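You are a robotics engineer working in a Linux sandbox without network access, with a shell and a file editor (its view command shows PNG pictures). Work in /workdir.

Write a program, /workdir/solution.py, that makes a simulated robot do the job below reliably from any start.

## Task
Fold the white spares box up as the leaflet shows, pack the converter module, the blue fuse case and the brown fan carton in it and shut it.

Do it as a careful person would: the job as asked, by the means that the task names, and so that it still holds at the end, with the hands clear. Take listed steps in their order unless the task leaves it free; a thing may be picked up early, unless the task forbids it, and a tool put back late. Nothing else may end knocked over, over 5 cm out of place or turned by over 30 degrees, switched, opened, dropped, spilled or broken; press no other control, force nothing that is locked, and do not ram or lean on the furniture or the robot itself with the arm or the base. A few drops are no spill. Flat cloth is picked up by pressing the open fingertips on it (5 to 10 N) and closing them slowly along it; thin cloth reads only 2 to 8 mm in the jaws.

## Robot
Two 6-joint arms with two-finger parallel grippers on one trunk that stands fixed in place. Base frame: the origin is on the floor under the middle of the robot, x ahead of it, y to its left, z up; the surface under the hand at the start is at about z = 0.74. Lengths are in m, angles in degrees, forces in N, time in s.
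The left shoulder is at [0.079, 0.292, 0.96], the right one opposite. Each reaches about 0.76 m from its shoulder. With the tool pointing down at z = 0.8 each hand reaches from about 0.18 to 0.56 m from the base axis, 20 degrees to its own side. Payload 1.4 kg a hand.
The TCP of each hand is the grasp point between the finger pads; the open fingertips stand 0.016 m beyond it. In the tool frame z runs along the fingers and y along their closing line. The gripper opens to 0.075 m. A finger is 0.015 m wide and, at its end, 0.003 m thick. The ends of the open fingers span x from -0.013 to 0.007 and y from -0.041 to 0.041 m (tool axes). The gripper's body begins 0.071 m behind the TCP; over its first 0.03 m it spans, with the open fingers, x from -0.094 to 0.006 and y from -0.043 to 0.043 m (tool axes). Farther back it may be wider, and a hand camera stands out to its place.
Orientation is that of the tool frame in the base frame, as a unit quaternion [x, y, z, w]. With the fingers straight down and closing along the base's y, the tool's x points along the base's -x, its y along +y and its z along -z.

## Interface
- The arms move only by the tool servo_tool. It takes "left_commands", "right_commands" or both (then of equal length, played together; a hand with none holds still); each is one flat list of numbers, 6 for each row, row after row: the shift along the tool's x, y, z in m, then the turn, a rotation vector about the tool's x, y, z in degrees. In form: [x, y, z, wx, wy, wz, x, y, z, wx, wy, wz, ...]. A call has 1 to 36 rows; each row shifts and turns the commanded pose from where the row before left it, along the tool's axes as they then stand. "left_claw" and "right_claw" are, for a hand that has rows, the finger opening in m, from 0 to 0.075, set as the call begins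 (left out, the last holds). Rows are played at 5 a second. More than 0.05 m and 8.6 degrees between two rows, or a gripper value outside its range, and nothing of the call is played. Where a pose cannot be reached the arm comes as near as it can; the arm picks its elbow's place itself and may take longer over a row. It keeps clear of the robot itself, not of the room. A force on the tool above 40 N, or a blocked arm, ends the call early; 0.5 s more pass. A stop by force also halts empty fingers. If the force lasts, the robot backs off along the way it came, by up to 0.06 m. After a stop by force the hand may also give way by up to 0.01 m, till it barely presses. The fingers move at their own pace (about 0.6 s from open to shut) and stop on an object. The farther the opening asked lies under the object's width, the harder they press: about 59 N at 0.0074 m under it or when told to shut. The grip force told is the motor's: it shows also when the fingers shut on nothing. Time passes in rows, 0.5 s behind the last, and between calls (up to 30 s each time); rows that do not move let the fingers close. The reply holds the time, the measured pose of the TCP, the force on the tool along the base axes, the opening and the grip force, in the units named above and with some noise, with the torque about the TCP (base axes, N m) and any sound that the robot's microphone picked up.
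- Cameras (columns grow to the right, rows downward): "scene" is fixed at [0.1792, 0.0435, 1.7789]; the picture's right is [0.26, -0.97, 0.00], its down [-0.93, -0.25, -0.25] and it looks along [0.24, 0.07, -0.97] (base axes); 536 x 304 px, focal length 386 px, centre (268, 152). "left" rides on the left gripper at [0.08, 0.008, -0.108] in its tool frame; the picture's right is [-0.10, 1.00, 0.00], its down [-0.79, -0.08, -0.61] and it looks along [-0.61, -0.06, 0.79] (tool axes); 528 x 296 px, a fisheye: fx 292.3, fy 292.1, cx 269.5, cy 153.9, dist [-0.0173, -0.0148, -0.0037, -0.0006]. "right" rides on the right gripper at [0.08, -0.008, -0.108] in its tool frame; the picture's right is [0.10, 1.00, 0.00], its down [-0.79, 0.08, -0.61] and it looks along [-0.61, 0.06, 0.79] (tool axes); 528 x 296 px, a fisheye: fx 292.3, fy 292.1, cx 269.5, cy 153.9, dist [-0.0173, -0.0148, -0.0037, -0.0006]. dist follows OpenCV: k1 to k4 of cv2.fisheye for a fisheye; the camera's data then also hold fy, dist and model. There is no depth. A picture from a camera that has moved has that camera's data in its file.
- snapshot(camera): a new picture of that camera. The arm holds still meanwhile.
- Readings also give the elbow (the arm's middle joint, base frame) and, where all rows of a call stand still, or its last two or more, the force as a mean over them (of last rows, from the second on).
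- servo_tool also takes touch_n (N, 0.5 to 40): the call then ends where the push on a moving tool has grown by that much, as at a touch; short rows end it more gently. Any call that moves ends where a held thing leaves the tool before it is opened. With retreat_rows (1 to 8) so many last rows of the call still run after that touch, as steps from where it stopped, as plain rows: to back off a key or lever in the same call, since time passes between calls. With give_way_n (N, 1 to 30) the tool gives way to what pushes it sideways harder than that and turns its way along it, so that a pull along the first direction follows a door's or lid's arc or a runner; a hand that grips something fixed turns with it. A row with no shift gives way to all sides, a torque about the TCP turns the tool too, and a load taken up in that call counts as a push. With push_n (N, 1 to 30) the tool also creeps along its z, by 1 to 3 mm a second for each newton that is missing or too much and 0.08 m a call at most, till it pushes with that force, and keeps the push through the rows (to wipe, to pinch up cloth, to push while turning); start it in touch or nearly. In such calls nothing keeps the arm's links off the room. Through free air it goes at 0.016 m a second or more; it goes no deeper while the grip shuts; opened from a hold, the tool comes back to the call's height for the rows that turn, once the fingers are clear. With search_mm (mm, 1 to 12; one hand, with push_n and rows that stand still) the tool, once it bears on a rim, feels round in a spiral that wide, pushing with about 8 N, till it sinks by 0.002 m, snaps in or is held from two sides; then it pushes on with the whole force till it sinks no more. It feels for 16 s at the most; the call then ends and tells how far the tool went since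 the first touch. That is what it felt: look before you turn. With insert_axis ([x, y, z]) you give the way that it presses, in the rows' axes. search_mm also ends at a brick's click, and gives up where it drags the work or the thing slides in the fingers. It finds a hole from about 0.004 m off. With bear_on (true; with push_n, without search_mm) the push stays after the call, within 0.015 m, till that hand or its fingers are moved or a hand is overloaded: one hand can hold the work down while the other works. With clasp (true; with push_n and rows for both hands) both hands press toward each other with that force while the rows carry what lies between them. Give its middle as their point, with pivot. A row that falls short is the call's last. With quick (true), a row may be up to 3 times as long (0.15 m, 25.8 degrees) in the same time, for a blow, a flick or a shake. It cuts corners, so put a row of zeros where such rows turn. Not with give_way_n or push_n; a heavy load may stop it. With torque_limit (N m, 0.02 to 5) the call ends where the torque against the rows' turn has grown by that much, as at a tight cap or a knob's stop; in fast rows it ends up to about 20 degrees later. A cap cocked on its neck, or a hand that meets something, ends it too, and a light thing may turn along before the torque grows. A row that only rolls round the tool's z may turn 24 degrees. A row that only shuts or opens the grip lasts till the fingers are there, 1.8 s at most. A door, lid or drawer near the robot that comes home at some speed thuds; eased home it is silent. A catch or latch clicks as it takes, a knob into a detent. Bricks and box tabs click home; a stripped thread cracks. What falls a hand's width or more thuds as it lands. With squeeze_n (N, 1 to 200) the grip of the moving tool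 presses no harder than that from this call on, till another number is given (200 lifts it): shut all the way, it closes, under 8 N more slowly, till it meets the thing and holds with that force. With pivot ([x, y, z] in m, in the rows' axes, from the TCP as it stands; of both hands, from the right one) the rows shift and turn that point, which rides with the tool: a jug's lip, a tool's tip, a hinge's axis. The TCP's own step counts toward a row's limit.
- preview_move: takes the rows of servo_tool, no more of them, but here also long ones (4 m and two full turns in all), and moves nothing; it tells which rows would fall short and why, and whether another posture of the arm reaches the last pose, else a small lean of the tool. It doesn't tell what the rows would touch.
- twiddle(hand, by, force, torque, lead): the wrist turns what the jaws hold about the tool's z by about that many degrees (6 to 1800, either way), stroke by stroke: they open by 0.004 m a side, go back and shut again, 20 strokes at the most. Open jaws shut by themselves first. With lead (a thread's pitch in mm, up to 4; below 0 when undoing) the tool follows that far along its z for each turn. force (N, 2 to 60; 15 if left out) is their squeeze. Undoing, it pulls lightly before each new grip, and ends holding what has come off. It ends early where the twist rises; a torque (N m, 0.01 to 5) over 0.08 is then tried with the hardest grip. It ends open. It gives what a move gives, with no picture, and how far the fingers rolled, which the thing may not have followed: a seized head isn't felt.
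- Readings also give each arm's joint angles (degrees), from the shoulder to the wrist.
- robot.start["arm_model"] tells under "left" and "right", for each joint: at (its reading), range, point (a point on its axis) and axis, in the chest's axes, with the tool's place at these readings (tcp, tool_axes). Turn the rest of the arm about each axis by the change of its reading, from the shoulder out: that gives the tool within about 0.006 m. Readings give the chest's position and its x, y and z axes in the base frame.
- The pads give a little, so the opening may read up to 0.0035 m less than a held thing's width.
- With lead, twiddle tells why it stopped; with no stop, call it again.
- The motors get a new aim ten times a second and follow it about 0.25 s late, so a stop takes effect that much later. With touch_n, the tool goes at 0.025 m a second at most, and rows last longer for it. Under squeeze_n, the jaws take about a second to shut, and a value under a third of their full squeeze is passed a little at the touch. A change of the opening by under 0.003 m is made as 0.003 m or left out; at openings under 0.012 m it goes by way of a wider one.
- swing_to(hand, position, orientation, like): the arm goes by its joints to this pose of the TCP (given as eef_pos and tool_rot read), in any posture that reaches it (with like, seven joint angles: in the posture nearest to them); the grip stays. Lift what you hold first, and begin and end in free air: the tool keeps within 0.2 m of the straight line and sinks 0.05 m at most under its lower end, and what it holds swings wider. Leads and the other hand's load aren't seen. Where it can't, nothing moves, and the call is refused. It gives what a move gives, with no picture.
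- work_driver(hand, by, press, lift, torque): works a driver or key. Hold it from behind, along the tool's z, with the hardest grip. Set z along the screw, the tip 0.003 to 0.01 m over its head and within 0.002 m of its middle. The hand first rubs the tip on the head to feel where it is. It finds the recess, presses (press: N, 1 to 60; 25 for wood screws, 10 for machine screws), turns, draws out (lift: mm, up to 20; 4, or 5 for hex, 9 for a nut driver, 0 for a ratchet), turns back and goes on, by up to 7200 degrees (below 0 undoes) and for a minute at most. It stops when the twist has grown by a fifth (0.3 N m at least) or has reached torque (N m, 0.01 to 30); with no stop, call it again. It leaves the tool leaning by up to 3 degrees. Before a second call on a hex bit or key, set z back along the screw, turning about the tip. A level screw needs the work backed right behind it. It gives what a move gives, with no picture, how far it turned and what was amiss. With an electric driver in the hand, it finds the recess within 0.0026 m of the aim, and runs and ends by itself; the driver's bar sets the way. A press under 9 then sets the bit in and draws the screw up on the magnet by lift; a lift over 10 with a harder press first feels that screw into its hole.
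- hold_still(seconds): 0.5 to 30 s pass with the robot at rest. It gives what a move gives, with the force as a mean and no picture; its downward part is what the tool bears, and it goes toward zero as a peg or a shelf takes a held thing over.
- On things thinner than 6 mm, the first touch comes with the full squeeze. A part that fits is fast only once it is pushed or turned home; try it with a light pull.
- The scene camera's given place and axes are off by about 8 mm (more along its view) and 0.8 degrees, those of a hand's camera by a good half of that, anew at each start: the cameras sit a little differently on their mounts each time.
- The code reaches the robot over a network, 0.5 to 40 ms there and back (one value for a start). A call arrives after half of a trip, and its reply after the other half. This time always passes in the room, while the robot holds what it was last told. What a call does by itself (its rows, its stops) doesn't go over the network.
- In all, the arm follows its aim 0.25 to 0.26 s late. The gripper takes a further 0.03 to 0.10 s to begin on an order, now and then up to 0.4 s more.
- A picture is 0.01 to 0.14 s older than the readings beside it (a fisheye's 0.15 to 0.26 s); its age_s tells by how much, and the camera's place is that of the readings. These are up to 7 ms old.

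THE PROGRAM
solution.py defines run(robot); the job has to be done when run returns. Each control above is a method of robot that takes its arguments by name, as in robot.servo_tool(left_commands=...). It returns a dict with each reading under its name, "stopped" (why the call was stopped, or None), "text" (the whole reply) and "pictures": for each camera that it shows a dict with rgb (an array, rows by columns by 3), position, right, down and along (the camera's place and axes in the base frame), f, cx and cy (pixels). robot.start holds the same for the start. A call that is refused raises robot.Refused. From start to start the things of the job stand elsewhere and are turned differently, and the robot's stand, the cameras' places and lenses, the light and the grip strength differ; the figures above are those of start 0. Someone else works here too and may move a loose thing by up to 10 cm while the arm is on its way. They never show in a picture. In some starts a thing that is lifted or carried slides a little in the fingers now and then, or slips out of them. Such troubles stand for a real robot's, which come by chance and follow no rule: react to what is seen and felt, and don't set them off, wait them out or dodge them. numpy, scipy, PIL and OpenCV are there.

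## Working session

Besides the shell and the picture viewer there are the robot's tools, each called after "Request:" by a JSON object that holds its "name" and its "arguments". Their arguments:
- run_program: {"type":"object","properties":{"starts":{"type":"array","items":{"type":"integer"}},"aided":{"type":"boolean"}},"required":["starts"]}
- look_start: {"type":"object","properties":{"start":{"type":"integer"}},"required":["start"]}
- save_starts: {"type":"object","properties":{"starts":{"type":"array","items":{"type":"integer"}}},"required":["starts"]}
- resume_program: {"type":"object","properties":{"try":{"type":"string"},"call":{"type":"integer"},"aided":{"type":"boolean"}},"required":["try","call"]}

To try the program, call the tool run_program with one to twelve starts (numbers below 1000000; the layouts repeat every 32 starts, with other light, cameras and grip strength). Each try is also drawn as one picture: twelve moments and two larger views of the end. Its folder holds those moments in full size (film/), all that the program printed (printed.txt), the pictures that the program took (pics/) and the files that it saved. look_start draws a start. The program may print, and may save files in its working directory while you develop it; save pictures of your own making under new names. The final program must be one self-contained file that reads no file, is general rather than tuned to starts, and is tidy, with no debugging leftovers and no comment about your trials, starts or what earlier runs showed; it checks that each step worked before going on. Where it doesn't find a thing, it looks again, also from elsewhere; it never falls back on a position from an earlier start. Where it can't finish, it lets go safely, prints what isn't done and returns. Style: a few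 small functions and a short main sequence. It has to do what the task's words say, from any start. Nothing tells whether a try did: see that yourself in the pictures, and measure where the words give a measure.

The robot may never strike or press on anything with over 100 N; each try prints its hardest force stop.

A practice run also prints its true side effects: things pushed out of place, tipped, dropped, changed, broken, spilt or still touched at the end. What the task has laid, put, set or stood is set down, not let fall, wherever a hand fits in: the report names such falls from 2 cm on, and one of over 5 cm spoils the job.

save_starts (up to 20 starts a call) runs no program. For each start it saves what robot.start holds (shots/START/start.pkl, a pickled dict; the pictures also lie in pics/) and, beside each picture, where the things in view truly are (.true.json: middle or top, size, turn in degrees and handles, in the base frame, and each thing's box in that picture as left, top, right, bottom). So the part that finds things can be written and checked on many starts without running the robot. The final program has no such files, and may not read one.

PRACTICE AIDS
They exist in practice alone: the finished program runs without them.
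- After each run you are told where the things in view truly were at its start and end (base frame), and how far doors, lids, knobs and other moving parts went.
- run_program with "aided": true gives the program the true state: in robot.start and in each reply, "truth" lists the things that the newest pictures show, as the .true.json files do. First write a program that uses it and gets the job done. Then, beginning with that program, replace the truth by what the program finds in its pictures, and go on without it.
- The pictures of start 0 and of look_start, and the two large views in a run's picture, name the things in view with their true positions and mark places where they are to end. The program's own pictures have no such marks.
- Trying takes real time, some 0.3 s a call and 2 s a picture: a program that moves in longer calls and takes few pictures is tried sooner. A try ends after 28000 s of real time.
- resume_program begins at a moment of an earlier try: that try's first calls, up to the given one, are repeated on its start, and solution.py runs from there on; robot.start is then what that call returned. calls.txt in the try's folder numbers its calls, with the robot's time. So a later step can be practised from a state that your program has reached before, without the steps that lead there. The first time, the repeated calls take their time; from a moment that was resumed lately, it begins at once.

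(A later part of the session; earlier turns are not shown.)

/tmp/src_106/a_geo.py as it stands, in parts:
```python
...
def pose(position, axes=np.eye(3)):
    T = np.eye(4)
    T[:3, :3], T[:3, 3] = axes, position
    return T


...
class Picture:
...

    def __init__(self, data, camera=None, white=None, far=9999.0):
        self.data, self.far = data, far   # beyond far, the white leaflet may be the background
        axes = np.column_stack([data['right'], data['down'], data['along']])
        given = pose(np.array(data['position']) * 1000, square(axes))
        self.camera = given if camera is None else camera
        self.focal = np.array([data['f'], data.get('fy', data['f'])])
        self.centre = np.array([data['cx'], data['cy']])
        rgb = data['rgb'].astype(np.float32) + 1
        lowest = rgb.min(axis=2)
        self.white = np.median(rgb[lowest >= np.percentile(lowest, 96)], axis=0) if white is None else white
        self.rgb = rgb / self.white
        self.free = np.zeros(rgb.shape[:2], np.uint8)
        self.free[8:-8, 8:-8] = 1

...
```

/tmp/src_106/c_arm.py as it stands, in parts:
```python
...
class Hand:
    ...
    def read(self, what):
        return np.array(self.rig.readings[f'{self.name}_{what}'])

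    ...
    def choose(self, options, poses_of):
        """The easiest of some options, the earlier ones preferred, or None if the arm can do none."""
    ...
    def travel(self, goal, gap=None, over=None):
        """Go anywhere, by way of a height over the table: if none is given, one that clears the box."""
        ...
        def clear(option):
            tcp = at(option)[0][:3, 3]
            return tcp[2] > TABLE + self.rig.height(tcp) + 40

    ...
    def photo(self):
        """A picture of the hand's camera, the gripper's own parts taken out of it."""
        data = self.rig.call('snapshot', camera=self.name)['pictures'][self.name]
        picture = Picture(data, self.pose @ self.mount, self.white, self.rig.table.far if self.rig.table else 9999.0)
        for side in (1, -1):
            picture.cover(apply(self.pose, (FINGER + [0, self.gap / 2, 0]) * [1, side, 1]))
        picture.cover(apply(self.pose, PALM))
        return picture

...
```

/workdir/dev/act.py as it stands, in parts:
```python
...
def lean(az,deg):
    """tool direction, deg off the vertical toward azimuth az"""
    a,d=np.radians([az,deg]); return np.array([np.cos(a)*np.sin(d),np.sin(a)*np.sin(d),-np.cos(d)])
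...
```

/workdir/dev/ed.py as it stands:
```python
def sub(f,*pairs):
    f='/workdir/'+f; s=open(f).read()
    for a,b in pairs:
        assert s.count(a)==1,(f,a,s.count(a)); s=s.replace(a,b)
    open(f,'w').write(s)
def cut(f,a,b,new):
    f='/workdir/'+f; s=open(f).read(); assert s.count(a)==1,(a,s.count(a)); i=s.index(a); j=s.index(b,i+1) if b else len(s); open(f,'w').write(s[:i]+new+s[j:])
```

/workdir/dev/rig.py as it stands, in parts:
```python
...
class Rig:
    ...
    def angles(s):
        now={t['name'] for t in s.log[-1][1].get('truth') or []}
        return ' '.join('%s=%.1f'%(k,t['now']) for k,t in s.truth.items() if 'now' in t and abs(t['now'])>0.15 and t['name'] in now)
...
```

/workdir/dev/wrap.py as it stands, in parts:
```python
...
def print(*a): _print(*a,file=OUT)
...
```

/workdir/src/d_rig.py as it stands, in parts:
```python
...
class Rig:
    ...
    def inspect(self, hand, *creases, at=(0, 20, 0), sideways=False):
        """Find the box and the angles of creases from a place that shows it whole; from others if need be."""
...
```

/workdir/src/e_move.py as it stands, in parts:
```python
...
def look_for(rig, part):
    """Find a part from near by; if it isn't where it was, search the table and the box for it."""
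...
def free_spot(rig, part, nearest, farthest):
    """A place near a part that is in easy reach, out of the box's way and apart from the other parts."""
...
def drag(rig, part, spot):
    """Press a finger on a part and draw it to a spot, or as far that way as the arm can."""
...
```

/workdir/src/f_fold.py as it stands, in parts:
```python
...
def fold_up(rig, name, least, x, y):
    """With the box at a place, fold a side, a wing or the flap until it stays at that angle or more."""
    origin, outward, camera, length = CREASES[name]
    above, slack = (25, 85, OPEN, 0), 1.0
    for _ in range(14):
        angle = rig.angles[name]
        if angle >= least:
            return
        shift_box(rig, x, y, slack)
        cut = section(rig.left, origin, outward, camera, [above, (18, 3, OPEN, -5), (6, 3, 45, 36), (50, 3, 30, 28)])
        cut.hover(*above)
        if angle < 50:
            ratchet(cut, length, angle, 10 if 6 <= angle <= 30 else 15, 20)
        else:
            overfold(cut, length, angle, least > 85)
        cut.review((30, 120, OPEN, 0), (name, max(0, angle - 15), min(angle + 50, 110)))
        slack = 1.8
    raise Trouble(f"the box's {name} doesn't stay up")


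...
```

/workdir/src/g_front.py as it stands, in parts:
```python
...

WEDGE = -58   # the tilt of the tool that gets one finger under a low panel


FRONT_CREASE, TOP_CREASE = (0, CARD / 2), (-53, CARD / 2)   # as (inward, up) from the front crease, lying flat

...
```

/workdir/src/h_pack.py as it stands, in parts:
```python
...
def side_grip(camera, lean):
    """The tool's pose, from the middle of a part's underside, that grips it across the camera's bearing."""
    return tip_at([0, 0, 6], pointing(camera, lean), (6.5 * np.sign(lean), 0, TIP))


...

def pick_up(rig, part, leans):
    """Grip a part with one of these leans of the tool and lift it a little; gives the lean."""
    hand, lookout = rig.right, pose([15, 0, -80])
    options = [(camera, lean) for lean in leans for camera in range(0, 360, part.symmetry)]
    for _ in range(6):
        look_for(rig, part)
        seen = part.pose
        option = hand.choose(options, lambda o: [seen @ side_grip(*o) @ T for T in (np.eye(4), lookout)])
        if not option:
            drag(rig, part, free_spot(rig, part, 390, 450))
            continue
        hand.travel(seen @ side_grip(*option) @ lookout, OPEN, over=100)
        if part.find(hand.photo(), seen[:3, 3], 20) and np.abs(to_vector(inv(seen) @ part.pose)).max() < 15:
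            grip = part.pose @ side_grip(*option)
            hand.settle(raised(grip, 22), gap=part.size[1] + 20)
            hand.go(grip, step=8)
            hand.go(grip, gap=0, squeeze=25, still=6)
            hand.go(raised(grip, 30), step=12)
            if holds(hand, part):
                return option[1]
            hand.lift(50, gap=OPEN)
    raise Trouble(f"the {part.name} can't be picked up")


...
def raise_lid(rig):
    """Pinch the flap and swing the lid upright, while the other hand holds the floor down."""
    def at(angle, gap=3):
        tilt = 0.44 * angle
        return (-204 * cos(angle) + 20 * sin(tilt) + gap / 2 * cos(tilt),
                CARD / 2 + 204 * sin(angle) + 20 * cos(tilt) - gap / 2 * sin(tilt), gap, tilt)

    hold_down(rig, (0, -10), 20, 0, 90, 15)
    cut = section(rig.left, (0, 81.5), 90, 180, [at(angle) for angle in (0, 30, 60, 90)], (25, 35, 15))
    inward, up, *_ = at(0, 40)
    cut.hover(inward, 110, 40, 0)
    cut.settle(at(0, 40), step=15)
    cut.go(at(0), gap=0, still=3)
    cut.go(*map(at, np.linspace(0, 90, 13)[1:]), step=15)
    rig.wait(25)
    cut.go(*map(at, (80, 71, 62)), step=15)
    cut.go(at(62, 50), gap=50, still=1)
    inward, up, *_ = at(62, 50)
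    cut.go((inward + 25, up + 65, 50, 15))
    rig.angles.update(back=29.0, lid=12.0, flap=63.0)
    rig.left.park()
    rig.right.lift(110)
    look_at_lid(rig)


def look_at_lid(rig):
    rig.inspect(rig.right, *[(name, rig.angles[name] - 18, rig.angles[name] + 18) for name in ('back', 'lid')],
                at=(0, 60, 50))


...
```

View /workdir/v/m.png

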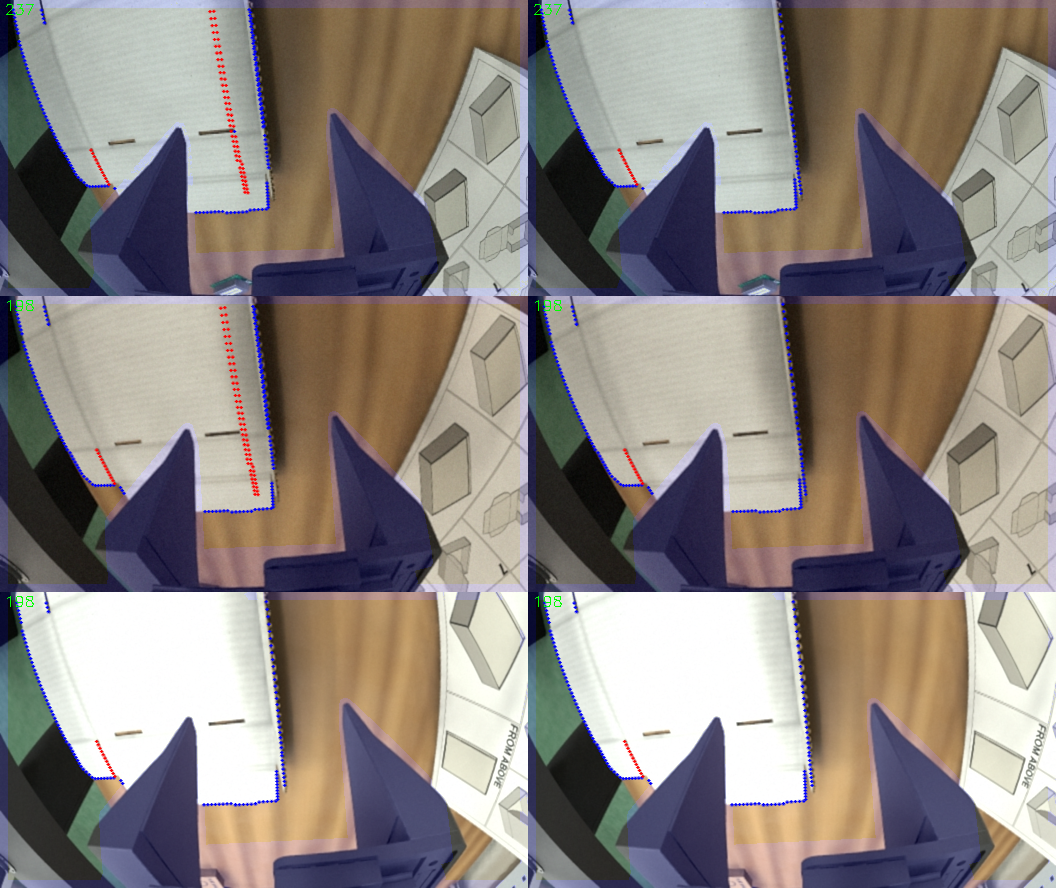

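```bash
cd /workdir; python - <<'E'
import sys; sys.path.insert(0,'dev')
from ed import *
sub('src/f_fold.py',('min(angle + 50, 110)','min(angle + 50, least + 14)'))
cut('src/h_pack.py','def pick_up','        hand.travel(seen @ side_grip(*option)','''def pick_up(rig, part, leans):
    """Grip a part with one of these leans of the tool and lift it a little; gives the lean."""
    hand, lookout, tried = rig.right, pose([15, 0, -80]), []
    options = [(camera, lean) for lean in leans for camera in range(0, 360, part.symmetry)]
    for _ in range(10):
        look_for(rig, part)
        seen = part.pose
        option = hand.choose([o for o in options if tried.count(o) < 2],
                             lambda o: [seen @ side_grip(*o) @ T for T in (np.eye(4), lookout)])
        if not option:
            drag(rig, part, free_spot(rig, part, 390, 450))
            tried.clear()
            continue
        tried.append(option)
''')
sub('src/h_pack.py',('''    look_at_lid(rig)


def look_at_lid(rig):
    rig.inspect(rig.right, *[(name, rig.angles[name] - 18, rig.angles[name] + 18) for name in ('back', 'lid')],
                at=(0, 60, 50))
''','''    rig.inspect(rig.right, ('back', 11, 47), ('lid', -6, 30), at=(0, 60, 50))
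'''))
sub('src/a_geo.py',('''    def __init__(self, data, camera=None, white=None, far=9999.0):
        self.data, self.far = data, far   # beyond far, the white leaflet may be the background
''','''    def __init__(self, data, camera=None, white=None, table=None):
        self.data = data
        self.far = table.far if table else 9999.0   # beyond it, the white leaflet may be the background
'''))
sub('src/c_arm.py',('self.rig.table.far if self.rig.table else 9999.0','self.rig.table'))
sub('src/g_front.py',('''WEDGE = -58   # the tilt of the tool that gets one finger under a low panel


''','''WEDGE = -58   # the tilt of the tool that gets one finger under a low panel
'''))
E
cp dev/bundle.py dev/old_outline_fit.py
cat > dev/bundle.py <<'E'
import glob,re
s='\n\n\n'.join(open(f).read().strip('\n') for f in sorted(glob.glob('/workdir/src/[a-z]*_*.py')))+'\n'
open('/workdir/solution.py','w').write(s); open('/workdir/final.py','w').write(s)
print(len(s.splitlines()),'lines, longest',max(map(len,s.splitlines())))
E
python dev/bundle.py; python -m pyflakes solution.py 2>&1 | head; python dev/dry.py '[(15,378,765),(7,340,735),(6,175,555)]' | grep -v "^0 " | tail -30
```

```text
1722 lines, longest 123
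python3.13: No module named pyflakes
== 15
501 1326.3000000000013 5.736706972122192
straddle.l:J39/d453 ratchet.l:J40/d453 fold_ear.l:J28/d175 pinch_home.r:J35/d139 press_roll.l:J57/d6 carry_box.l:J60/d3
== 7
515 1347.5000000000018 5.791920185089111
press_roll.l:J69/d6 carry_box.l:J73/d4 raise_lid.l:J74/d129
== 6
505 1318.9000000000024 5.586747884750366
press_roll.l:J65/d6 carry_box.l:J67/d5 raise_lid.l:J74/d129
```

Request:
{"name": "run_program", "arguments": {"starts": [34,35]}}

```text
start 34: the program ran to its end; ended at 2154 s after 1065 calls; force stops 4, the hardest at 40 N; side effects: none; picture: runs/112_start34/film.png
truly, at the start (base frame, m): white spares box middle [0.517, 0.124, 0.741], turned 22.0 degrees; converter module middle [0.518, -0.207, 0.749], turned 5.0 degrees; white spares box inside top [0.517, 0.126, 0.743], turned 22.0 degrees; blue fuse case middle [0.355, -0.137, 0.749], turned 119.0 degrees; brown fan carton middle [0.346, -0.303, 0.749], turned 85.0 degrees; white spares box left back ear middle [0.359, 0.176, 0.741], turned to 0.0 degrees (shut 90.0, open 0.0); white spares box left side middle [0.398, 0.076, 0.741], turned to 0.0 degrees (shut 90.0, open 0.0); white spares box left lid wing middle [0.329, 0.28, 0.741], turned to 0.0 degrees (shut 90.0, open 0.0); white spares box left front ear middle [0.438, -0.023, 0.741], turned to -0.0 degrees (shut 90.0, open 0.0); white spares box back wall middle [0.477, 0.225, 0.741], turned to -0.0 degrees (shut 90.0, open 0.0); white spares box lid middle [0.439, 0.32, 0.741], turned to 0.0 degrees (shut 90.0, open 0.0); white spares box front wall middle [0.558, 0.023, 0.741], turned to -0.0 degrees (shut 90.0, open 0.0); white spares box wall top middle [0.569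, -0.004, 0.741], turned to -0.0 degrees (shut 90.0, open 0.0); white spares box inner wall middle [0.579, -0.032, 0.741], turned to -0.0 degrees (shut 90.0, open 0.0); white spares box lid flap middle [0.403, 0.412, 0.741], turned to 0.0 degrees (shut 90.0, open 0.0); white spares box right back ear middle [0.596, 0.271, 0.741], turned to 0.0 degrees (shut 90.0, open 0.0)
truly, at the end (base frame, m): white spares box middle [0.415, 0.026, 0.741], turned -2.0 degrees; converter module middle [0.382, 0.06, 0.752], turned -2.0 degrees; white spares box inside top [0.415, 0.027, 0.743], turned -2.0 degrees; blue fuse case middle [0.378, -0.001, 0.752], turned -2.0 degrees; brown fan carton middle [0.462, 0.013, 0.752], turned -1.0 degrees; white spares box left back ear middle [0.345, 0.107, 0.768], turned to 89.5 degrees (shut 90.0, open 0.0)
truly, parts that move: white spares box left back ear turns from 90 (shut) to 0 (open) degrees: 0 at the start, -3.6 to 141.3 on the way, 89.5 at the end; white spares box left side turns from 90 (shut) to 0 (open) degrees: 0 at the start, 0 to 136.4 on the way, 89.5 at the end; white spares box left lid wing turns from 90 (shut) to 0 (open) degrees: 0 at the start, 0 to 159.1 on the way, 94.6 at the end; white spares box left front ear turns from 90 (shut) to 0 (open) degrees: -0 at the start, -3.6 to 140.6 on the way, 89.6 at the end; white spares box back wall turns from 90 (shut) to 0 (open) degrees: -0 at the start, -1.6 to 90.5 on the way, 87.6 at the end; white spares box lid turns from 90 (shut) to 0 (open) degrees: 0 at the start, -0.4 to 92 on the way, 91.7 at the end; white spares box front wall turns from 90 (shut) to 0 (open) degrees: -0 at the start, -0.9 to 91.5 on the way, 89.5 at the end; white spares box wall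 top turns from 90 (shut) to 0 (open) degrees: -0 at the start, -0.2 to 109.6 on the way, 90.9 at the end
The box is folded, packed and shut.

start 35: the program ran to its end; ended at 2247 s after 1087 calls; force stops 3, the hardest at 40 N; side effects: none; picture: runs/112_start35/film.png
truly, at the start (base frame, m): white spares box middle [0.389, 0.181, 0.741], turned -23.0 degrees; converter module middle [0.558, -0.089, 0.749], turned 11.0 degrees; white spares box inside top [0.389, 0.183, 0.743], turned -23.0 degrees; blue fuse case middle [0.377, -0.158, 0.749], turned 146.0 degrees; brown fan carton middle [0.456, -0.059, 0.749], turned 110.0 degrees; white spares box front wall middle [0.346, 0.082, 0.741], turned to -0.0 degrees (shut 90.0, open 0.0); white spares box wall top middle [0.335, 0.054, 0.741], turned to -0.0 degrees (shut 90.0, open 0.0); white spares box left side middle [0.271, 0.231, 0.741], turned to 0.0 degrees (shut 90.0, open 0.0); white spares box left front ear middle [0.229, 0.132, 0.741], turned to -0.0 degrees (shut 90.0, open 0.0); white spares box back wall middle [0.431, 0.281, 0.741], turned to -0.0 degrees (shut 90.0, open 0.0); white spares box inner wall middle [0.323, 0.027, 0.741], turned to -0.0 degrees (shut 90.0, open 0.0); white spares box right side middle [0.507, 0.131, 0.741], turned to 0.0 degrees (shut 90.0, open 0.0); white spares box right front ear middle [0.465, 0.032, 0.741], turned to -0.0 degrees (shut 90.0, open 0.0); white spares box left back ear middle [0.313, 0.33, 0.741], turned to 0.0 degrees (shut 90.0, open 0.0); white spares box right back ear middle [0.549, 0.23, 0.741], turned to 0.0 degrees (shut 90.0, open 0.0); white spares box lid middle [0.471, 0.376, 0.741], turned to 0.0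 degrees (shut 90.0, open 0.0)
truly, at the end (base frame, m): white spares box middle [0.421, 0.016, 0.741], turned -2.0 degrees; converter module middle [0.392, 0.049, 0.752], turned -2.0 degrees; white spares box inside top [0.421, 0.018, 0.743], turned -2.0 degrees; blue fuse case middle [0.385, -0.011, 0.752], turned 178.0 degrees; brown fan carton middle [0.468, 0.002, 0.752], turned 178.0 degrees; white spares box left back ear middle [0.351, 0.096, 0.768], turned to 89.5 degrees (shut 90.0, open 0.0)
truly, parts that move: white spares box front wall turns from 90 (shut) to 0 (open) degrees: -0 at the start, -1.6 to 91.4 on the way, 89.5 at the end; white spares box wall top turns from 90 (shut) to 0 (open) degrees: -0 at the start, -0.1 to 95.3 on the way, 87.5 at the end; white spares box left side turns from 90 (shut) to 0 (open) degrees: 0 at the start, 0 to 136.9 on the way, 89.5 at the end; white spares box left front ear turns from 90 (shut) to 0 (open) degrees: -0 at the start, -4.7 to 140.9 on the way, 89.6 at the end; white spares box back wall turns from 90 (shut) to 0 (open) degrees: -0 at the start, -1.4 to 90.5 on the way, 87.5 at the end; white spares box inner wall turns from 90 (shut) to 0 (open) degrees: -0 at the start, -0.1 to 109.5 on the way, 91.7 at the end; white spares box right side turns from 90 (shut) to 0 (open) degrees: 0 at the start, 0 to 137.2 on the way, 89.5 at the end; white spares box right front ear turns from 90 (shut) to 0 (open) degrees: -0 at the start, -5.3 to 140.8 on the way, 89.6 at the end
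The box is folded, packed and shut.
```

View /workdir/runs/112_start34/film.png

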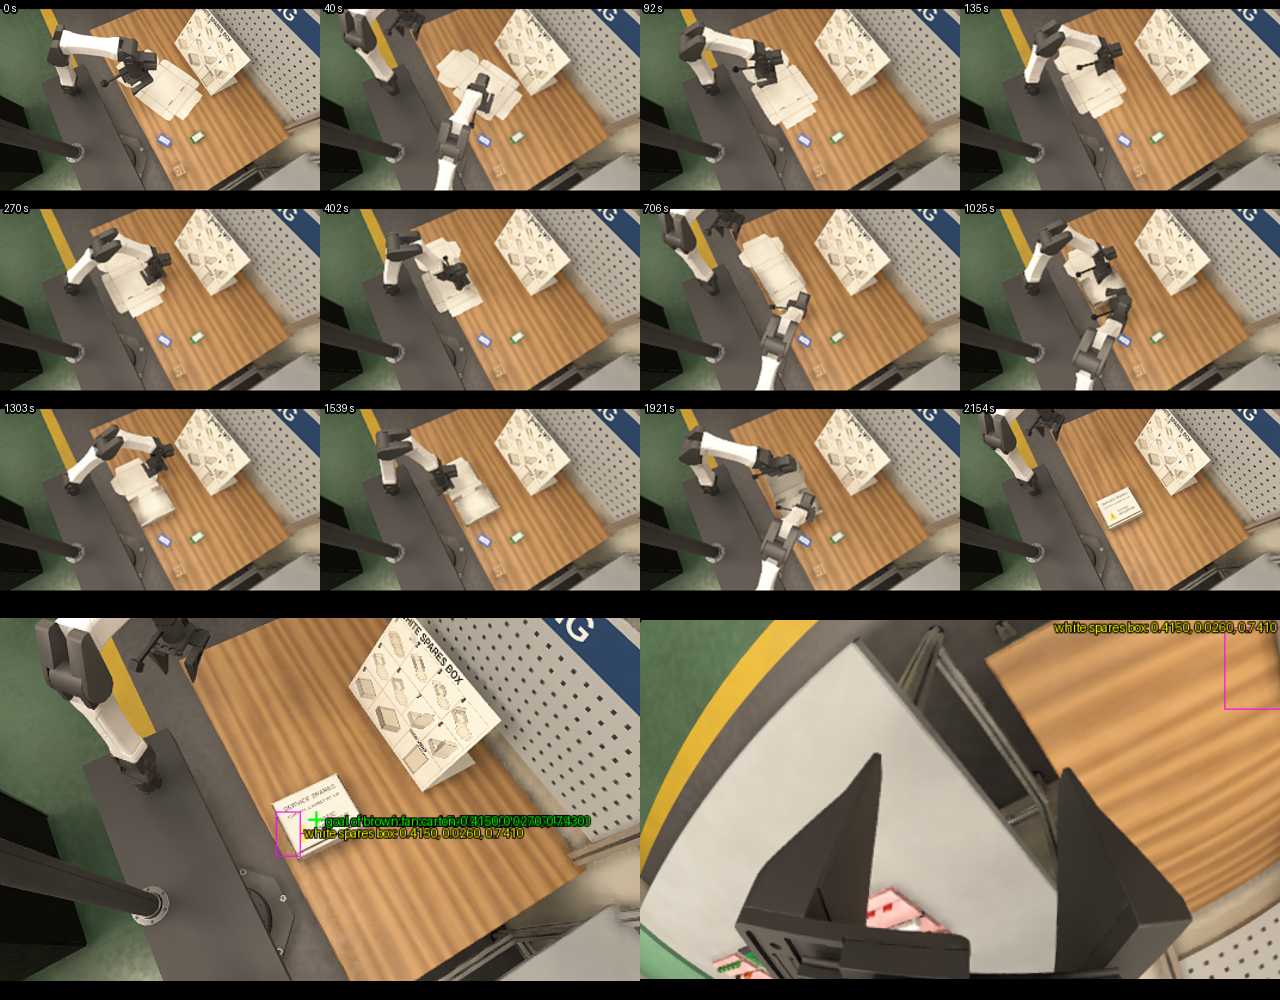

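```bash
cd /workdir; ls start0 start0/pics
```

```text
start0:
pics

start0/pics:
000_left.json
000_left.png
000_right.json
000_right.png
000_scene.json
000_scene.png
```

Request:
{"name": "run_program", "arguments": {"starts": [36,37,40,42,43,45,46,48,49,51,53,56]}}

```text
start 36: the program ran to its end; ended at 261 s after 183 calls; force stops 0; side effects: none; picture: runs/113_start36/film.png
truly, at the start (base frame, m): white spares box middle [0.435, 0.233, 0.741], turned 3.0 degrees; converter module middle [0.533, -0.067, 0.749], turned -45.0 degrees; white spares box inside top [0.435, 0.235, 0.743], turned 3.0 degrees; blue fuse case middle [0.565, -0.201, 0.749], turned 130.0 degrees; brown fan carton middle [0.324, -0.141, 0.749], turned 116.0 degrees; white spares box left front ear middle [0.312, 0.12, 0.741], turned to -0.0 degrees (shut 90.0, open 0.0); white spares box left side middle [0.307, 0.227, 0.741], turned to 0.0 degrees (shut 90.0, open 0.0); white spares box front wall middle [0.44, 0.125, 0.741], turned to -0.0 degrees (shut 90.0, open 0.0); white spares box wall top middle [0.442, 0.095, 0.741], turned to -0.0 degrees (shut 90.0, open 0.0); white spares box inner wall middle [0.443, 0.066, 0.741], turned to -0.0 degrees (shut 90.0, open 0.0); white spares box left back ear middle [0.302, 0.335, 0.741], turned to 0.0 degrees (shut 90.0, open 0.0); white spares box back wall middle [0.43, 0.342, 0.741], turned to -0.0 degrees (shut 90.0, open 0.0); white spares box right front ear middle [0.568, 0.132, 0.741], turned to -0.0 degrees (shut 90.0, open 0.0); white spares box right side middle [0.563, 0.24, 0.741], turned to 0.0 degrees (shut 90.0, open 0.0); white spares box left lid wing middle [0.307, 0.442, 0.741], turned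 to 0.0 degrees (shut 90.0, open 0.0); white spares box right back ear middle [0.558, 0.347, 0.741], turned to 0.0 degrees (shut 90.0, open 0.0)
truly, at the end (base frame, m): white spares box middle [0.399, 0.246, 0.741], turned 1.0 degrees; converter module middle [0.53, -0.07, 0.749], turned -45.0 degrees; white spares box inside top [0.399, 0.247, 0.743], turned 1.0 degrees; blue fuse case middle [0.565, -0.201, 0.749], turned 130.0 degrees; brown fan carton middle [0.324, -0.141, 0.749], turned 116.0 degrees; white spares box left lid wing middle [0.277, 0.458, 0.742], turned to 0.0 degrees (shut 90.0, open 0.0); white spares box left back ear middle [0.269, 0.351, 0.742], turned to 0.1 degrees (shut 90.0, open 0.0); white spares box lid middle [0.395, 0.457, 0.741], turned to 0.0 degrees (shut 90.0, open 0.0); white spares box lid flap middle [0.393, 0.555, 0.741], turned to 0.0 degrees (shut 90.0, open 0.0); white spares box back wall middle [0.397, 0.354, 0.741], turned to -0.0 degrees (shut 90.0, open 0.0); white spares box left side middle [0.271, 0.243, 0.742], turned to 0.0 degrees (shut 90.0, open 0.0); white spares box right lid wing middle [0.512, 0.463, 0.742], turned to 0.0 degrees (shut 90.0, open 0.0); white spares box right back ear middle [0.525, 0.356, 0.742], turned to 0.0 degrees (shut 90.0, open 0.0); white spares box left front ear middle [0.273, 0.136, 0.742], turned to 0.0 degrees (shut 90.0, open 0.0); white spares box right side middle [0.527, 0.248, 0.742], turned to 0.0 degrees (shut 90.0, open 0.0); white spares box front wall middle [0.401, 0.137, 0.742], turned to 0.0 degrees (shut 90.0, open 0.0)
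truly, parts that move: white spares box left front ear turns from 90 (shut) to 0 (open) degrees: -0 at the start, -0 to -0 on the way, 0 at the end; white spares box left side turns from 90 (shut) to 0 (open) degrees: 0 at the start, 0 to 0 on the way, 0 at the end; white spares box front wall turns from 90 (shut) to 0 (open) degrees: -0 at the start, -0 to -0 on the way, 0 at the end; white spares box wall top turns from 90 (shut) to 0 (open) degrees: -0 at the start, -0 to -0 on the way, -0 at the end; white spares box inner wall turns from 90 (shut) to 0 (open) degrees: -0 at the start, -0 to -0 on the way, -0 at the end; white spares box left back ear turns from 90 (shut) to 0 (open) degrees: 0 at the start, 0 to 0.1 on the way, 0.1 at the end; white spares box back wall turns from 90 (shut) to 0 (open) degrees: -0 at the start, -0 to -0 on the way, -0 at the end; white spares box right front ear turns from 90 (shut) to 0 (open) degrees: -0 at the start, -0 to -0 on the way, 0 at the end
Stopped: the parts can't be cleared out of the box's way. Not done: making room, raising the sides, folding the ears in, rolling the front wall over, creasing the lid's wings and flap, raising the lid, packing the parts, shutting the lid.

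start 37: the program ran to its end; ended at 2338 s after 1129 calls; force stops 2, the hardest at 40 N; side effects: none; picture: runs/113_start37/film.png
truly, at the start (base frame, m): white spares box middle [0.439, 0.263, 0.741], turned 0.0 degrees; converter module middle [0.616, -0.034, 0.749], turned -111.0 degrees; white spares box inside top [0.439, 0.265, 0.743], turned 0.0 degrees; blue fuse case middle [0.356, -0.069, 0.749], turned 36.0 degrees; brown fan carton middle [0.473, -0.016, 0.749], turned 55.0 degrees; white spares box left side middle [0.311, 0.264, 0.741], turned to 0.0 degrees (shut 90.0, open 0.0); white spares box left front ear middle [0.31, 0.156, 0.741], turned to -0.0 degrees (shut 90.0, open 0.0); white spares box left back ear middle [0.312, 0.371, 0.741], turned to 0.0 degrees (shut 90.0, open 0.0); white spares box front wall middle [0.438, 0.155, 0.741], turned to -0.0 degrees (shut 90.0, open 0.0); white spares box back wall middle [0.44, 0.371, 0.741], turned to -0.0 degrees (shut 90.0, open 0.0); white spares box wall top middle [0.438, 0.125, 0.741], turned to -0.0 degrees (shut 90.0, open 0.0); white spares box inner wall middle [0.438, 0.096, 0.741], turned to -0.0 degrees (shut 90.0, open 0.0); white spares box left lid wing middle [0.323, 0.478, 0.741], turned to 0.0 degrees (shut 90.0, open 0.0); white spares box lid middle [0.44, 0.474, 0.741], turned to 0.0 degrees (shut 90.0, open 0.0); white spares box right side middle [0.567, 0.262, 0.741], turned to 0.0 degrees (shut 90.0, open 0.0); white spares box right front ear middle [0.566, 0.155, 0.741], turned to -0.0 degrees (shut 90.0, open 0.0)
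truly, at the end (base frame, m): white spares box middle [0.42, 0.018, 0.741], turned -4.0 degrees; converter module middle [0.393, 0.052, 0.752], turned 176.0 degrees; white spares box inside top [0.42, 0.02, 0.743], turned -4.0 degrees; blue fuse case middle [0.385, -0.006, 0.752], turned -4.0 degrees; brown fan carton middle [0.467, 0.005, 0.752], turned 88.0 degrees; white spares box left back ear middle [0.353, 0.102, 0.768], turned to 89.5 degrees (shut 90.0, open 0.0)
truly, parts that move: white spares box left side turns from 90 (shut) to 0 (open) degrees: 0 at the start, 0 to 137.2 on the way, 89.5 at the end; white spares box left front ear turns from 90 (shut) to 0 (open) degrees: -0 at the start, -5.3 to 140.1 on the way, 89.6 at the end; white spares box left back ear turns from 90 (shut) to 0 (open) degrees: 0 at the start, -5.3 to 141.7 on the way, 89.5 at the end; white spares box front wall turns from 90 (shut) to 0 (open) degrees: -0 at the start, -1 to 91.3 on the way, 89.5 at the end; white spares box back wall turns from 90 (shut) to 0 (open) degrees: -0 at the start, -1.1 to 90.5 on the way, 87.6 at the end; white spares box wall top turns from 90 (shut) to 0 (open) degrees: -0 at the start, -0.2 to 101.6 on the way, 89.9 at the end; white spares box inner wall turns from 90 (shut) to 0 (open) degrees: -0 at the start, -0.1 to 109.7 on the way, 89.3 at the end; white spares box left lid wing turns from 90 (shut) to 0 (open) degrees: 0 at the start, 0 to 156.6 on the way, 93.2 at the end
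The box is folded, packed and shut.

start 40: the program ran to its end; ended at 45 s after 21 calls; force stops 0; side effects: none; picture: runs/113_start40/film.png
truly, at the start (base frame, m): white spares box middle [0.437, 0.088, 0.741], turned 14.0 degrees; converter module middle [0.521, -0.351, 0.749], turned -158.0 degrees; white spares box inside top [0.436, 0.089, 0.743], turned 14.0 degrees; blue fuse case middle [0.661, -0.241, 0.749], turned 99.0 degrees; brown fan carton middle [0.525, -0.223, 0.749], turned -111.0 degrees; white spares box left side middle [0.313, 0.056, 0.741], turned to 0.0 degrees (shut 90.0, open 0.0); white spares box left front ear middle [0.34, -0.048, 0.741], turned to -0.0 degrees (shut 90.0, open 0.0); white spares box left back ear middle [0.286, 0.16, 0.741], turned to 0.0 degrees (shut 90.0, open 0.0); white spares box inner wall middle [0.479, -0.075, 0.741], turned to -0.0 degrees (shut 90.0, open 0.0); white spares box front wall middle [0.464, -0.017, 0.741], turned to -0.0 degrees (shut 90.0, open 0.0); white spares box back wall middle [0.41, 0.192, 0.741], turned to -0.0 degrees (shut 90.0, open 0.0); white spares box wall top middle [0.471, -0.046, 0.741], turned to -0.0 degrees (shut 90.0, open 0.0); white spares box left lid wing middle [0.269, 0.266, 0.741], turned to 0.0 degrees (shut 90.0, open 0.0); white spares box lid middle [0.384, 0.292, 0.741], turned to -0.0 degrees (shut 90.0, open 0.0); white spares box right side middle [0.561, 0.12, 0.741], turned to 0.0 degrees (shut 90.0, open 0.0); white spares box right front ear middle [0.587, 0.015, 0.741], turned to -0.0 degrees (shut 90.0, open 0.0)
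truly, at the end (base frame, m): white spares box middle [0.437, 0.088, 0.741], turned 14.0 degrees; converter module middle [0.521, -0.351, 0.749], turned -158.0 degrees; white spares box inside top [0.436, 0.089, 0.743], turned 14.0 degrees; blue fuse case middle [0.661, -0.241, 0.749], turned 99.0 degrees; brown fan carton middle [0.525, -0.223, 0.749], turned -111.0 degrees; white spares box lid flap middle [0.359, 0.388, 0.741], turned to 0.0 degrees (shut 90.0, open 0.0); white spares box left lid wing middle [0.269, 0.266, 0.741], turned to 0.0 degrees (shut 90.0, open 0.0); white spares box lid middle [0.384, 0.292, 0.741], turned to -0.0 degrees (shut 90.0, open 0.0); white spares box right lid wing middle [0.497, 0.325, 0.741], turned to 0.0 degrees (shut 90.0, open 0.0); white spares box left back ear middle [0.286, 0.16, 0.741], turned to 0.0 degrees (shut 90.0, open 0.0); white spares box back wall middle [0.41, 0.192, 0.741], turned to -0.0 degrees (shut 90.0, open 0.0); white spares box right back ear middle [0.534, 0.224, 0.741], turned to 0.0 degrees (shut 90.0, open 0.0)
truly, parts that move: white spares box left side turns from 90 (shut) to 0 (open) degrees: 0 at the start, 0 to 0 on the way, 0 at the end; white spares box left front ear turns from 90 (shut) to 0 (open) degrees: -0 at the start, -0 to -0 on the way, -0 at the end; white spares box left back ear turns from 90 (shut) to 0 (open) degrees: 0 at the start, 0 to 0 on the way, 0 at the end; white spares box inner wall turns from 90 (shut) to 0 (open) degrees: -0 at the start, -0 to -0 on the way, -0 at the end; white spares box front wall turns from 90 (shut) to 0 (open) degrees: -0 at the start, -0 to -0 on the way, -0 at the end; white spares box back wall turns from 90 (shut) to 0 (open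) degrees: -0 at the start, -0 to -0 on the way, -0 at the end; white spares box wall top turns from 90 (shut) to 0 (open) degrees: -0 at the start, -0 to -0 on the way, -0 at the end; white spares box left lid wing turns from 90 (shut) to 0 (open) degrees: 0 at the start, 0 to 0 on the way, 0 at the end
Stopped: the left camera does not find the blank. Not done: finding the box and the parts, making room, raising the sides, folding the ears in, rolling the front wall over, creasing the lid's wings and flap, raising the lid, packing the parts, shutting the lid.

start 42: the program ran to its end; ended at 2532 s after 1268 calls; force stops 1, the hardest at 40 N; side effects: none; picture: runs/113_start42/film.png
truly, at the start (base frame, m): white spares box middle [0.458, 0.269, 0.741], turned -3.0 degrees; converter module middle [0.35, -0.024, 0.749], turned 77.0 degrees; white spares box inside top [0.458, 0.271, 0.743], turned -3.0 degrees; blue fuse case middle [0.577, 0.02, 0.749], turned -158.0 degrees; brown fan carton middle [0.517, -0.099, 0.749], turned -151.0 degrees; white spares box left side middle [0.33, 0.276, 0.741], turned to 0.0 degrees (shut 90.0, open 0.0); white spares box left front ear middle [0.324, 0.169, 0.741], turned to -0.0 degrees (shut 90.0, open 0.0); white spares box front wall middle [0.452, 0.161, 0.741], turned to -0.0 degrees (shut 90.0, open 0.0); white spares box wall top middle [0.45, 0.131, 0.741], turned to -0.0 degrees (shut 90.0, open 0.0); white spares box left back ear middle [0.336, 0.384, 0.741], turned to 0.0 degrees (shut 90.0, open 0.0); white spares box inner wall middle [0.448, 0.102, 0.741], turned to -0.0 degrees (shut 90.0, open 0.0); white spares box back wall middle [0.464, 0.377, 0.741], turned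 to -0.0 degrees (shut 90.0, open 0.0); white spares box right side middle [0.586, 0.262, 0.741], turned to 0.0 degrees (shut 90.0, open 0.0); white spares box right front ear middle [0.579, 0.154, 0.741], turned to -0.0 degrees (shut 90.0, open 0.0); white spares box left lid wing middle [0.353, 0.49, 0.741], turned to 0.0 degrees (shut 90.0, open 0.0); white spares box lid middle [0.47, 0.48, 0.741], turned to 0.0 degrees (shut 90.0, open 0.0)
truly, at the end (base frame, m): white spares box middle [0.432, 0.037, 0.741], turned -1.0 degrees; converter module middle [0.398, 0.072, 0.752], turned -1.0 degrees; white spares box inside top [0.432, 0.039, 0.743], turned -1.0 degrees; blue fuse case middle [0.404, 0.011, 0.752], turned 178.0 degrees; brown fan carton middle [0.48, 0.027, 0.752], turned 179.0 degrees; white spares box left back ear middle [0.361, 0.117, 0.768], turned to 89.5 degrees (shut 90.0, open 0.0); white spares box back wall middle [0.434, 0.12, 0.768], turned to 87.6 degrees (shut 90.0, open 0.0)
truly, parts that move: white spares box left side turns from 90 (shut) to 0 (open) degrees: 0 at the start, 0 to 136.9 on the way, 89.5 at the end; white spares box left front ear turns from 90 (shut) to 0 (open) degrees: -0 at the start, -4.6 to 140.4 on the way, 89.6 at the end; white spares box front wall turns from 90 (shut) to 0 (open) degrees: -0 at the start, -0.8 to 91.5 on the way, 89.5 at the end; white spares box wall top turns from 90 (shut) to 0 (open) degrees: -0 at the start, -0.2 to 101.4 on the way, 88.6 at the end; white spares box left back ear turns from 90 (shut) to 0 (open) degrees: 0 at the start, -4.6 to 141.6 on the way, 89.5 at the end; white spares box inner wall turns from 90 (shut) to 0 (open) degrees: -0 at the start, -0 to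 109.7 on the way, 90.6 at the end; white spares box back wall turns from 90 (shut) to 0 (open) degrees: -0 at the start, -1.4 to 90.5 on the way, 87.6 at the end; white spares box right side turns from 90 (shut) to 0 (open) degrees: 0 at the start, 0 to 139.7 on the way, 89.5 at the end
The box is folded, packed and shut.

start 43: the program ran to its end; ended at 2543 s after 1225 calls; force stops 2, the hardest at 40 N; side effects: none; picture: runs/113_start43/film.png
truly, at the start (base frame, m): white spares box middle [0.426, 0.112, 0.741], turned 12.0 degrees; converter module middle [0.384, -0.221, 0.749], turned -143.0 degrees; white spares box inside top [0.426, 0.114, 0.743], turned 12.0 degrees; blue fuse case middle [0.565, -0.152, 0.749], turned -83.0 degrees; brown fan carton middle [0.543, -0.279, 0.749], turned 8.0 degrees; white spares box left side middle [0.301, 0.085, 0.741], turned to 0.0 degrees (shut 90.0, open 0.0); white spares box left front ear middle [0.324, -0.02, 0.741], turned to -0.0 degrees (shut 90.0, open 0.0); white spares box left back ear middle [0.278, 0.19, 0.741], turned to 0.0 degrees (shut 90.0, open 0.0); white spares box front wall middle [0.449, 0.007, 0.741], turned to -0.0 degrees (shut 90.0, open 0.0); white spares box back wall middle [0.403, 0.218, 0.741], turned to -0.0 degrees (shut 90.0, open 0.0); white spares box inner wall middle [0.462, -0.051, 0.741], turned to -0.0 degrees (shut 90.0, open 0.0); white spares box wall top middle [0.456, -0.022, 0.741], turned to -0.0 degrees (shut 90.0, open 0.0); white spares box left lid wing middle [0.265, 0.297, 0.741], turned to 0.0 degrees (shut 90.0, open 0.0); white spares box right side middle [0.551, 0.14, 0.741], turned to 0.0 degrees (shut 90.0, open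 0.0); white spares box lid middle [0.381, 0.319, 0.741], turned to 0.0 degrees (shut 90.0, open 0.0); white spares box right front ear middle [0.574, 0.035, 0.741], turned to -0.0 degrees (shut 90.0, open 0.0)
truly, at the end (base frame, m): white spares box middle [0.428, 0.039, 0.741], turned -1.0 degrees; converter module middle [0.393, 0.074, 0.752], turned 178.0 degrees; white spares box inside top [0.428, 0.04, 0.743], turned -1.0 degrees; blue fuse case middle [0.391, 0.012, 0.752], turned 179.0 degrees; brown fan carton middle [0.471, 0.027, 0.752], turned 0.0 degrees; white spares box left back ear middle [0.357, 0.119, 0.768], turned to 89.5 degrees (shut 90.0, open 0.0); white spares box back wall middle [0.429, 0.121, 0.768], turned to 87.6 degrees (shut 90.0, open 0.0)
truly, parts that move: white spares box left side turns from 90 (shut) to 0 (open) degrees: 0 at the start, 0 to 137.6 on the way, 89.5 at the end; white spares box left front ear turns from 90 (shut) to 0 (open) degrees: -0 at the start, -6.1 to 140.7 on the way, 89.6 at the end; white spares box left back ear turns from 90 (shut) to 0 (open) degrees: 0 at the start, -6.1 to 141 on the way, 89.5 at the end; white spares box front wall turns from 90 (shut) to 0 (open) degrees: -0 at the start, -3.1 to 92 on the way, 89.5 at the end; white spares box back wall turns from 90 (shut) to 0 (open) degrees: -0 at the start, -0.9 to 90.5 on the way, 87.6 at the end; white spares box inner wall turns from 90 (shut) to 0 (open) degrees: -0 at the start, -0.1 to 109.3 on the way, 88.1 at the end; white spares box wall top turns from 90 (shut) to 0 (open) degrees: -0 at the start, -0.2 to 107.9 on the way, 91.2 at the end; white spares box left lid wing turns from 90 (shut) to 0 (open) degrees: 0 at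 the start, 0 to 155.3 on the way, 92.7 at the end
The box is folded, packed and shut.

start 45: the program ran to its end; ended at 2517 s after 1233 calls; force stops 5, the hardest at 40 N; side effects: none; picture: runs/113_start45/film.png
truly, at the start (base frame, m): white spares box middle [0.468, 0.198, 0.741], turned 5.0 degrees; converter module middle [0.3, -0.06, 0.749], turned -21.0 degrees; white spares box inside top [0.468, 0.2, 0.743], turned 5.0 degrees; blue fuse case middle [0.307, -0.206, 0.749], turned -13.0 degrees; brown fan carton middle [0.577, -0.058, 0.749], turned 18.0 degrees; white spares box left side middle [0.34, 0.188, 0.741], turned to 0.0 degrees (shut 90.0, open 0.0); white spares box left back ear middle [0.331, 0.295, 0.741], turned to 0.0 degrees (shut 90.0, open 0.0); white spares box back wall middle [0.459, 0.306, 0.741], turned to -0.0 degrees (shut 90.0, open 0.0); white spares box left front ear middle [0.349, 0.081, 0.741], turned to -0.0 degrees (shut 90.0, open 0.0); white spares box left lid wing middle [0.333, 0.403, 0.741], turned to 0.0 degrees (shut 90.0, open 0.0); white spares box front wall middle [0.477, 0.091, 0.741], turned to -0.0 degrees (shut 90.0, open 0.0); white spares box lid middle [0.451, 0.409, 0.741], turned to 0.0 degrees (shut 90.0, open 0.0); white spares box wall top middle [0.479, 0.061, 0.741], turned to -0.0 degrees (shut 90.0, open 0.0); white spares box inner wall middle [0.482, 0.031, 0.741], turned to -0.0 degrees (shut 90.0, open 0.0); white spares box right side middle [0.596, 0.209, 0.741], turned to 0.0 degrees (shut 90.0, open 0.0); white spares box right back ear middle [0.587, 0.316, 0.741], turned to 0.0 degrees (shut 90.0, open 0.0)
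truly, at the end (base frame, m): white spares box middle [0.399, 0.056, 0.741], turned 0.0 degrees; converter module middle [0.364, 0.088, 0.752], turned 0.0 degrees; white spares box inside top [0.399, 0.058, 0.743], turned 0.0 degrees; blue fuse case middle [0.365, 0.029, 0.752], turned -1.0 degrees; brown fan carton middle [0.448, 0.043, 0.752], turned 0.0 degrees; white spares box left back ear middle [0.327, 0.135, 0.768], turned to 89.5 degrees (shut 90.0, open 0.0); white spares box back wall middle [0.399, 0.139, 0.768], turned to 87.6 degrees (shut 90.0, open 0.0)
truly, parts that move: white spares box left side turns from 90 (shut) to 0 (open) degrees: 0 at the start, 0 to 137.4 on the way, 89.5 at the end; white spares box left back ear turns from 90 (shut) to 0 (open) degrees: 0 at the start, -5.7 to 140.8 on the way, 89.5 at the end; white spares box back wall turns from 90 (shut) to 0 (open) degrees: -0 at the start, -1.7 to 90.5 on the way, 87.6 at the end; white spares box left front ear turns from 90 (shut) to 0 (open) degrees: -0 at the start, -5.7 to 140.1 on the way, 89.6 at the end; white spares box left lid wing turns from 90 (shut) to 0 (open) degrees: 0 at the start, 0 to 159.3 on the way, 95.3 at the end; white spares box front wall turns from 90 (shut) to 0 (open) degrees: -0 at the start, -1.3 to 92.2 on the way, 89.5 at the end; white spares box lid turns from 90 (shut) to 0 (open) degrees: 0 at the start, -0.7 to 92 on the way, 91.7 at the end; white spares box wall top turns from 90 (shut) to 0 (open) degrees: -0 at the start, -0.2 to 102.2 on the way, 89.6 at the end
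The box is folded, packed and shut.

start 46: the program ran to its end; ended at 2254 s after 1100 calls; force stops 3, the hardest at 40 N; side effects: none; picture: runs/113_start46/film.png
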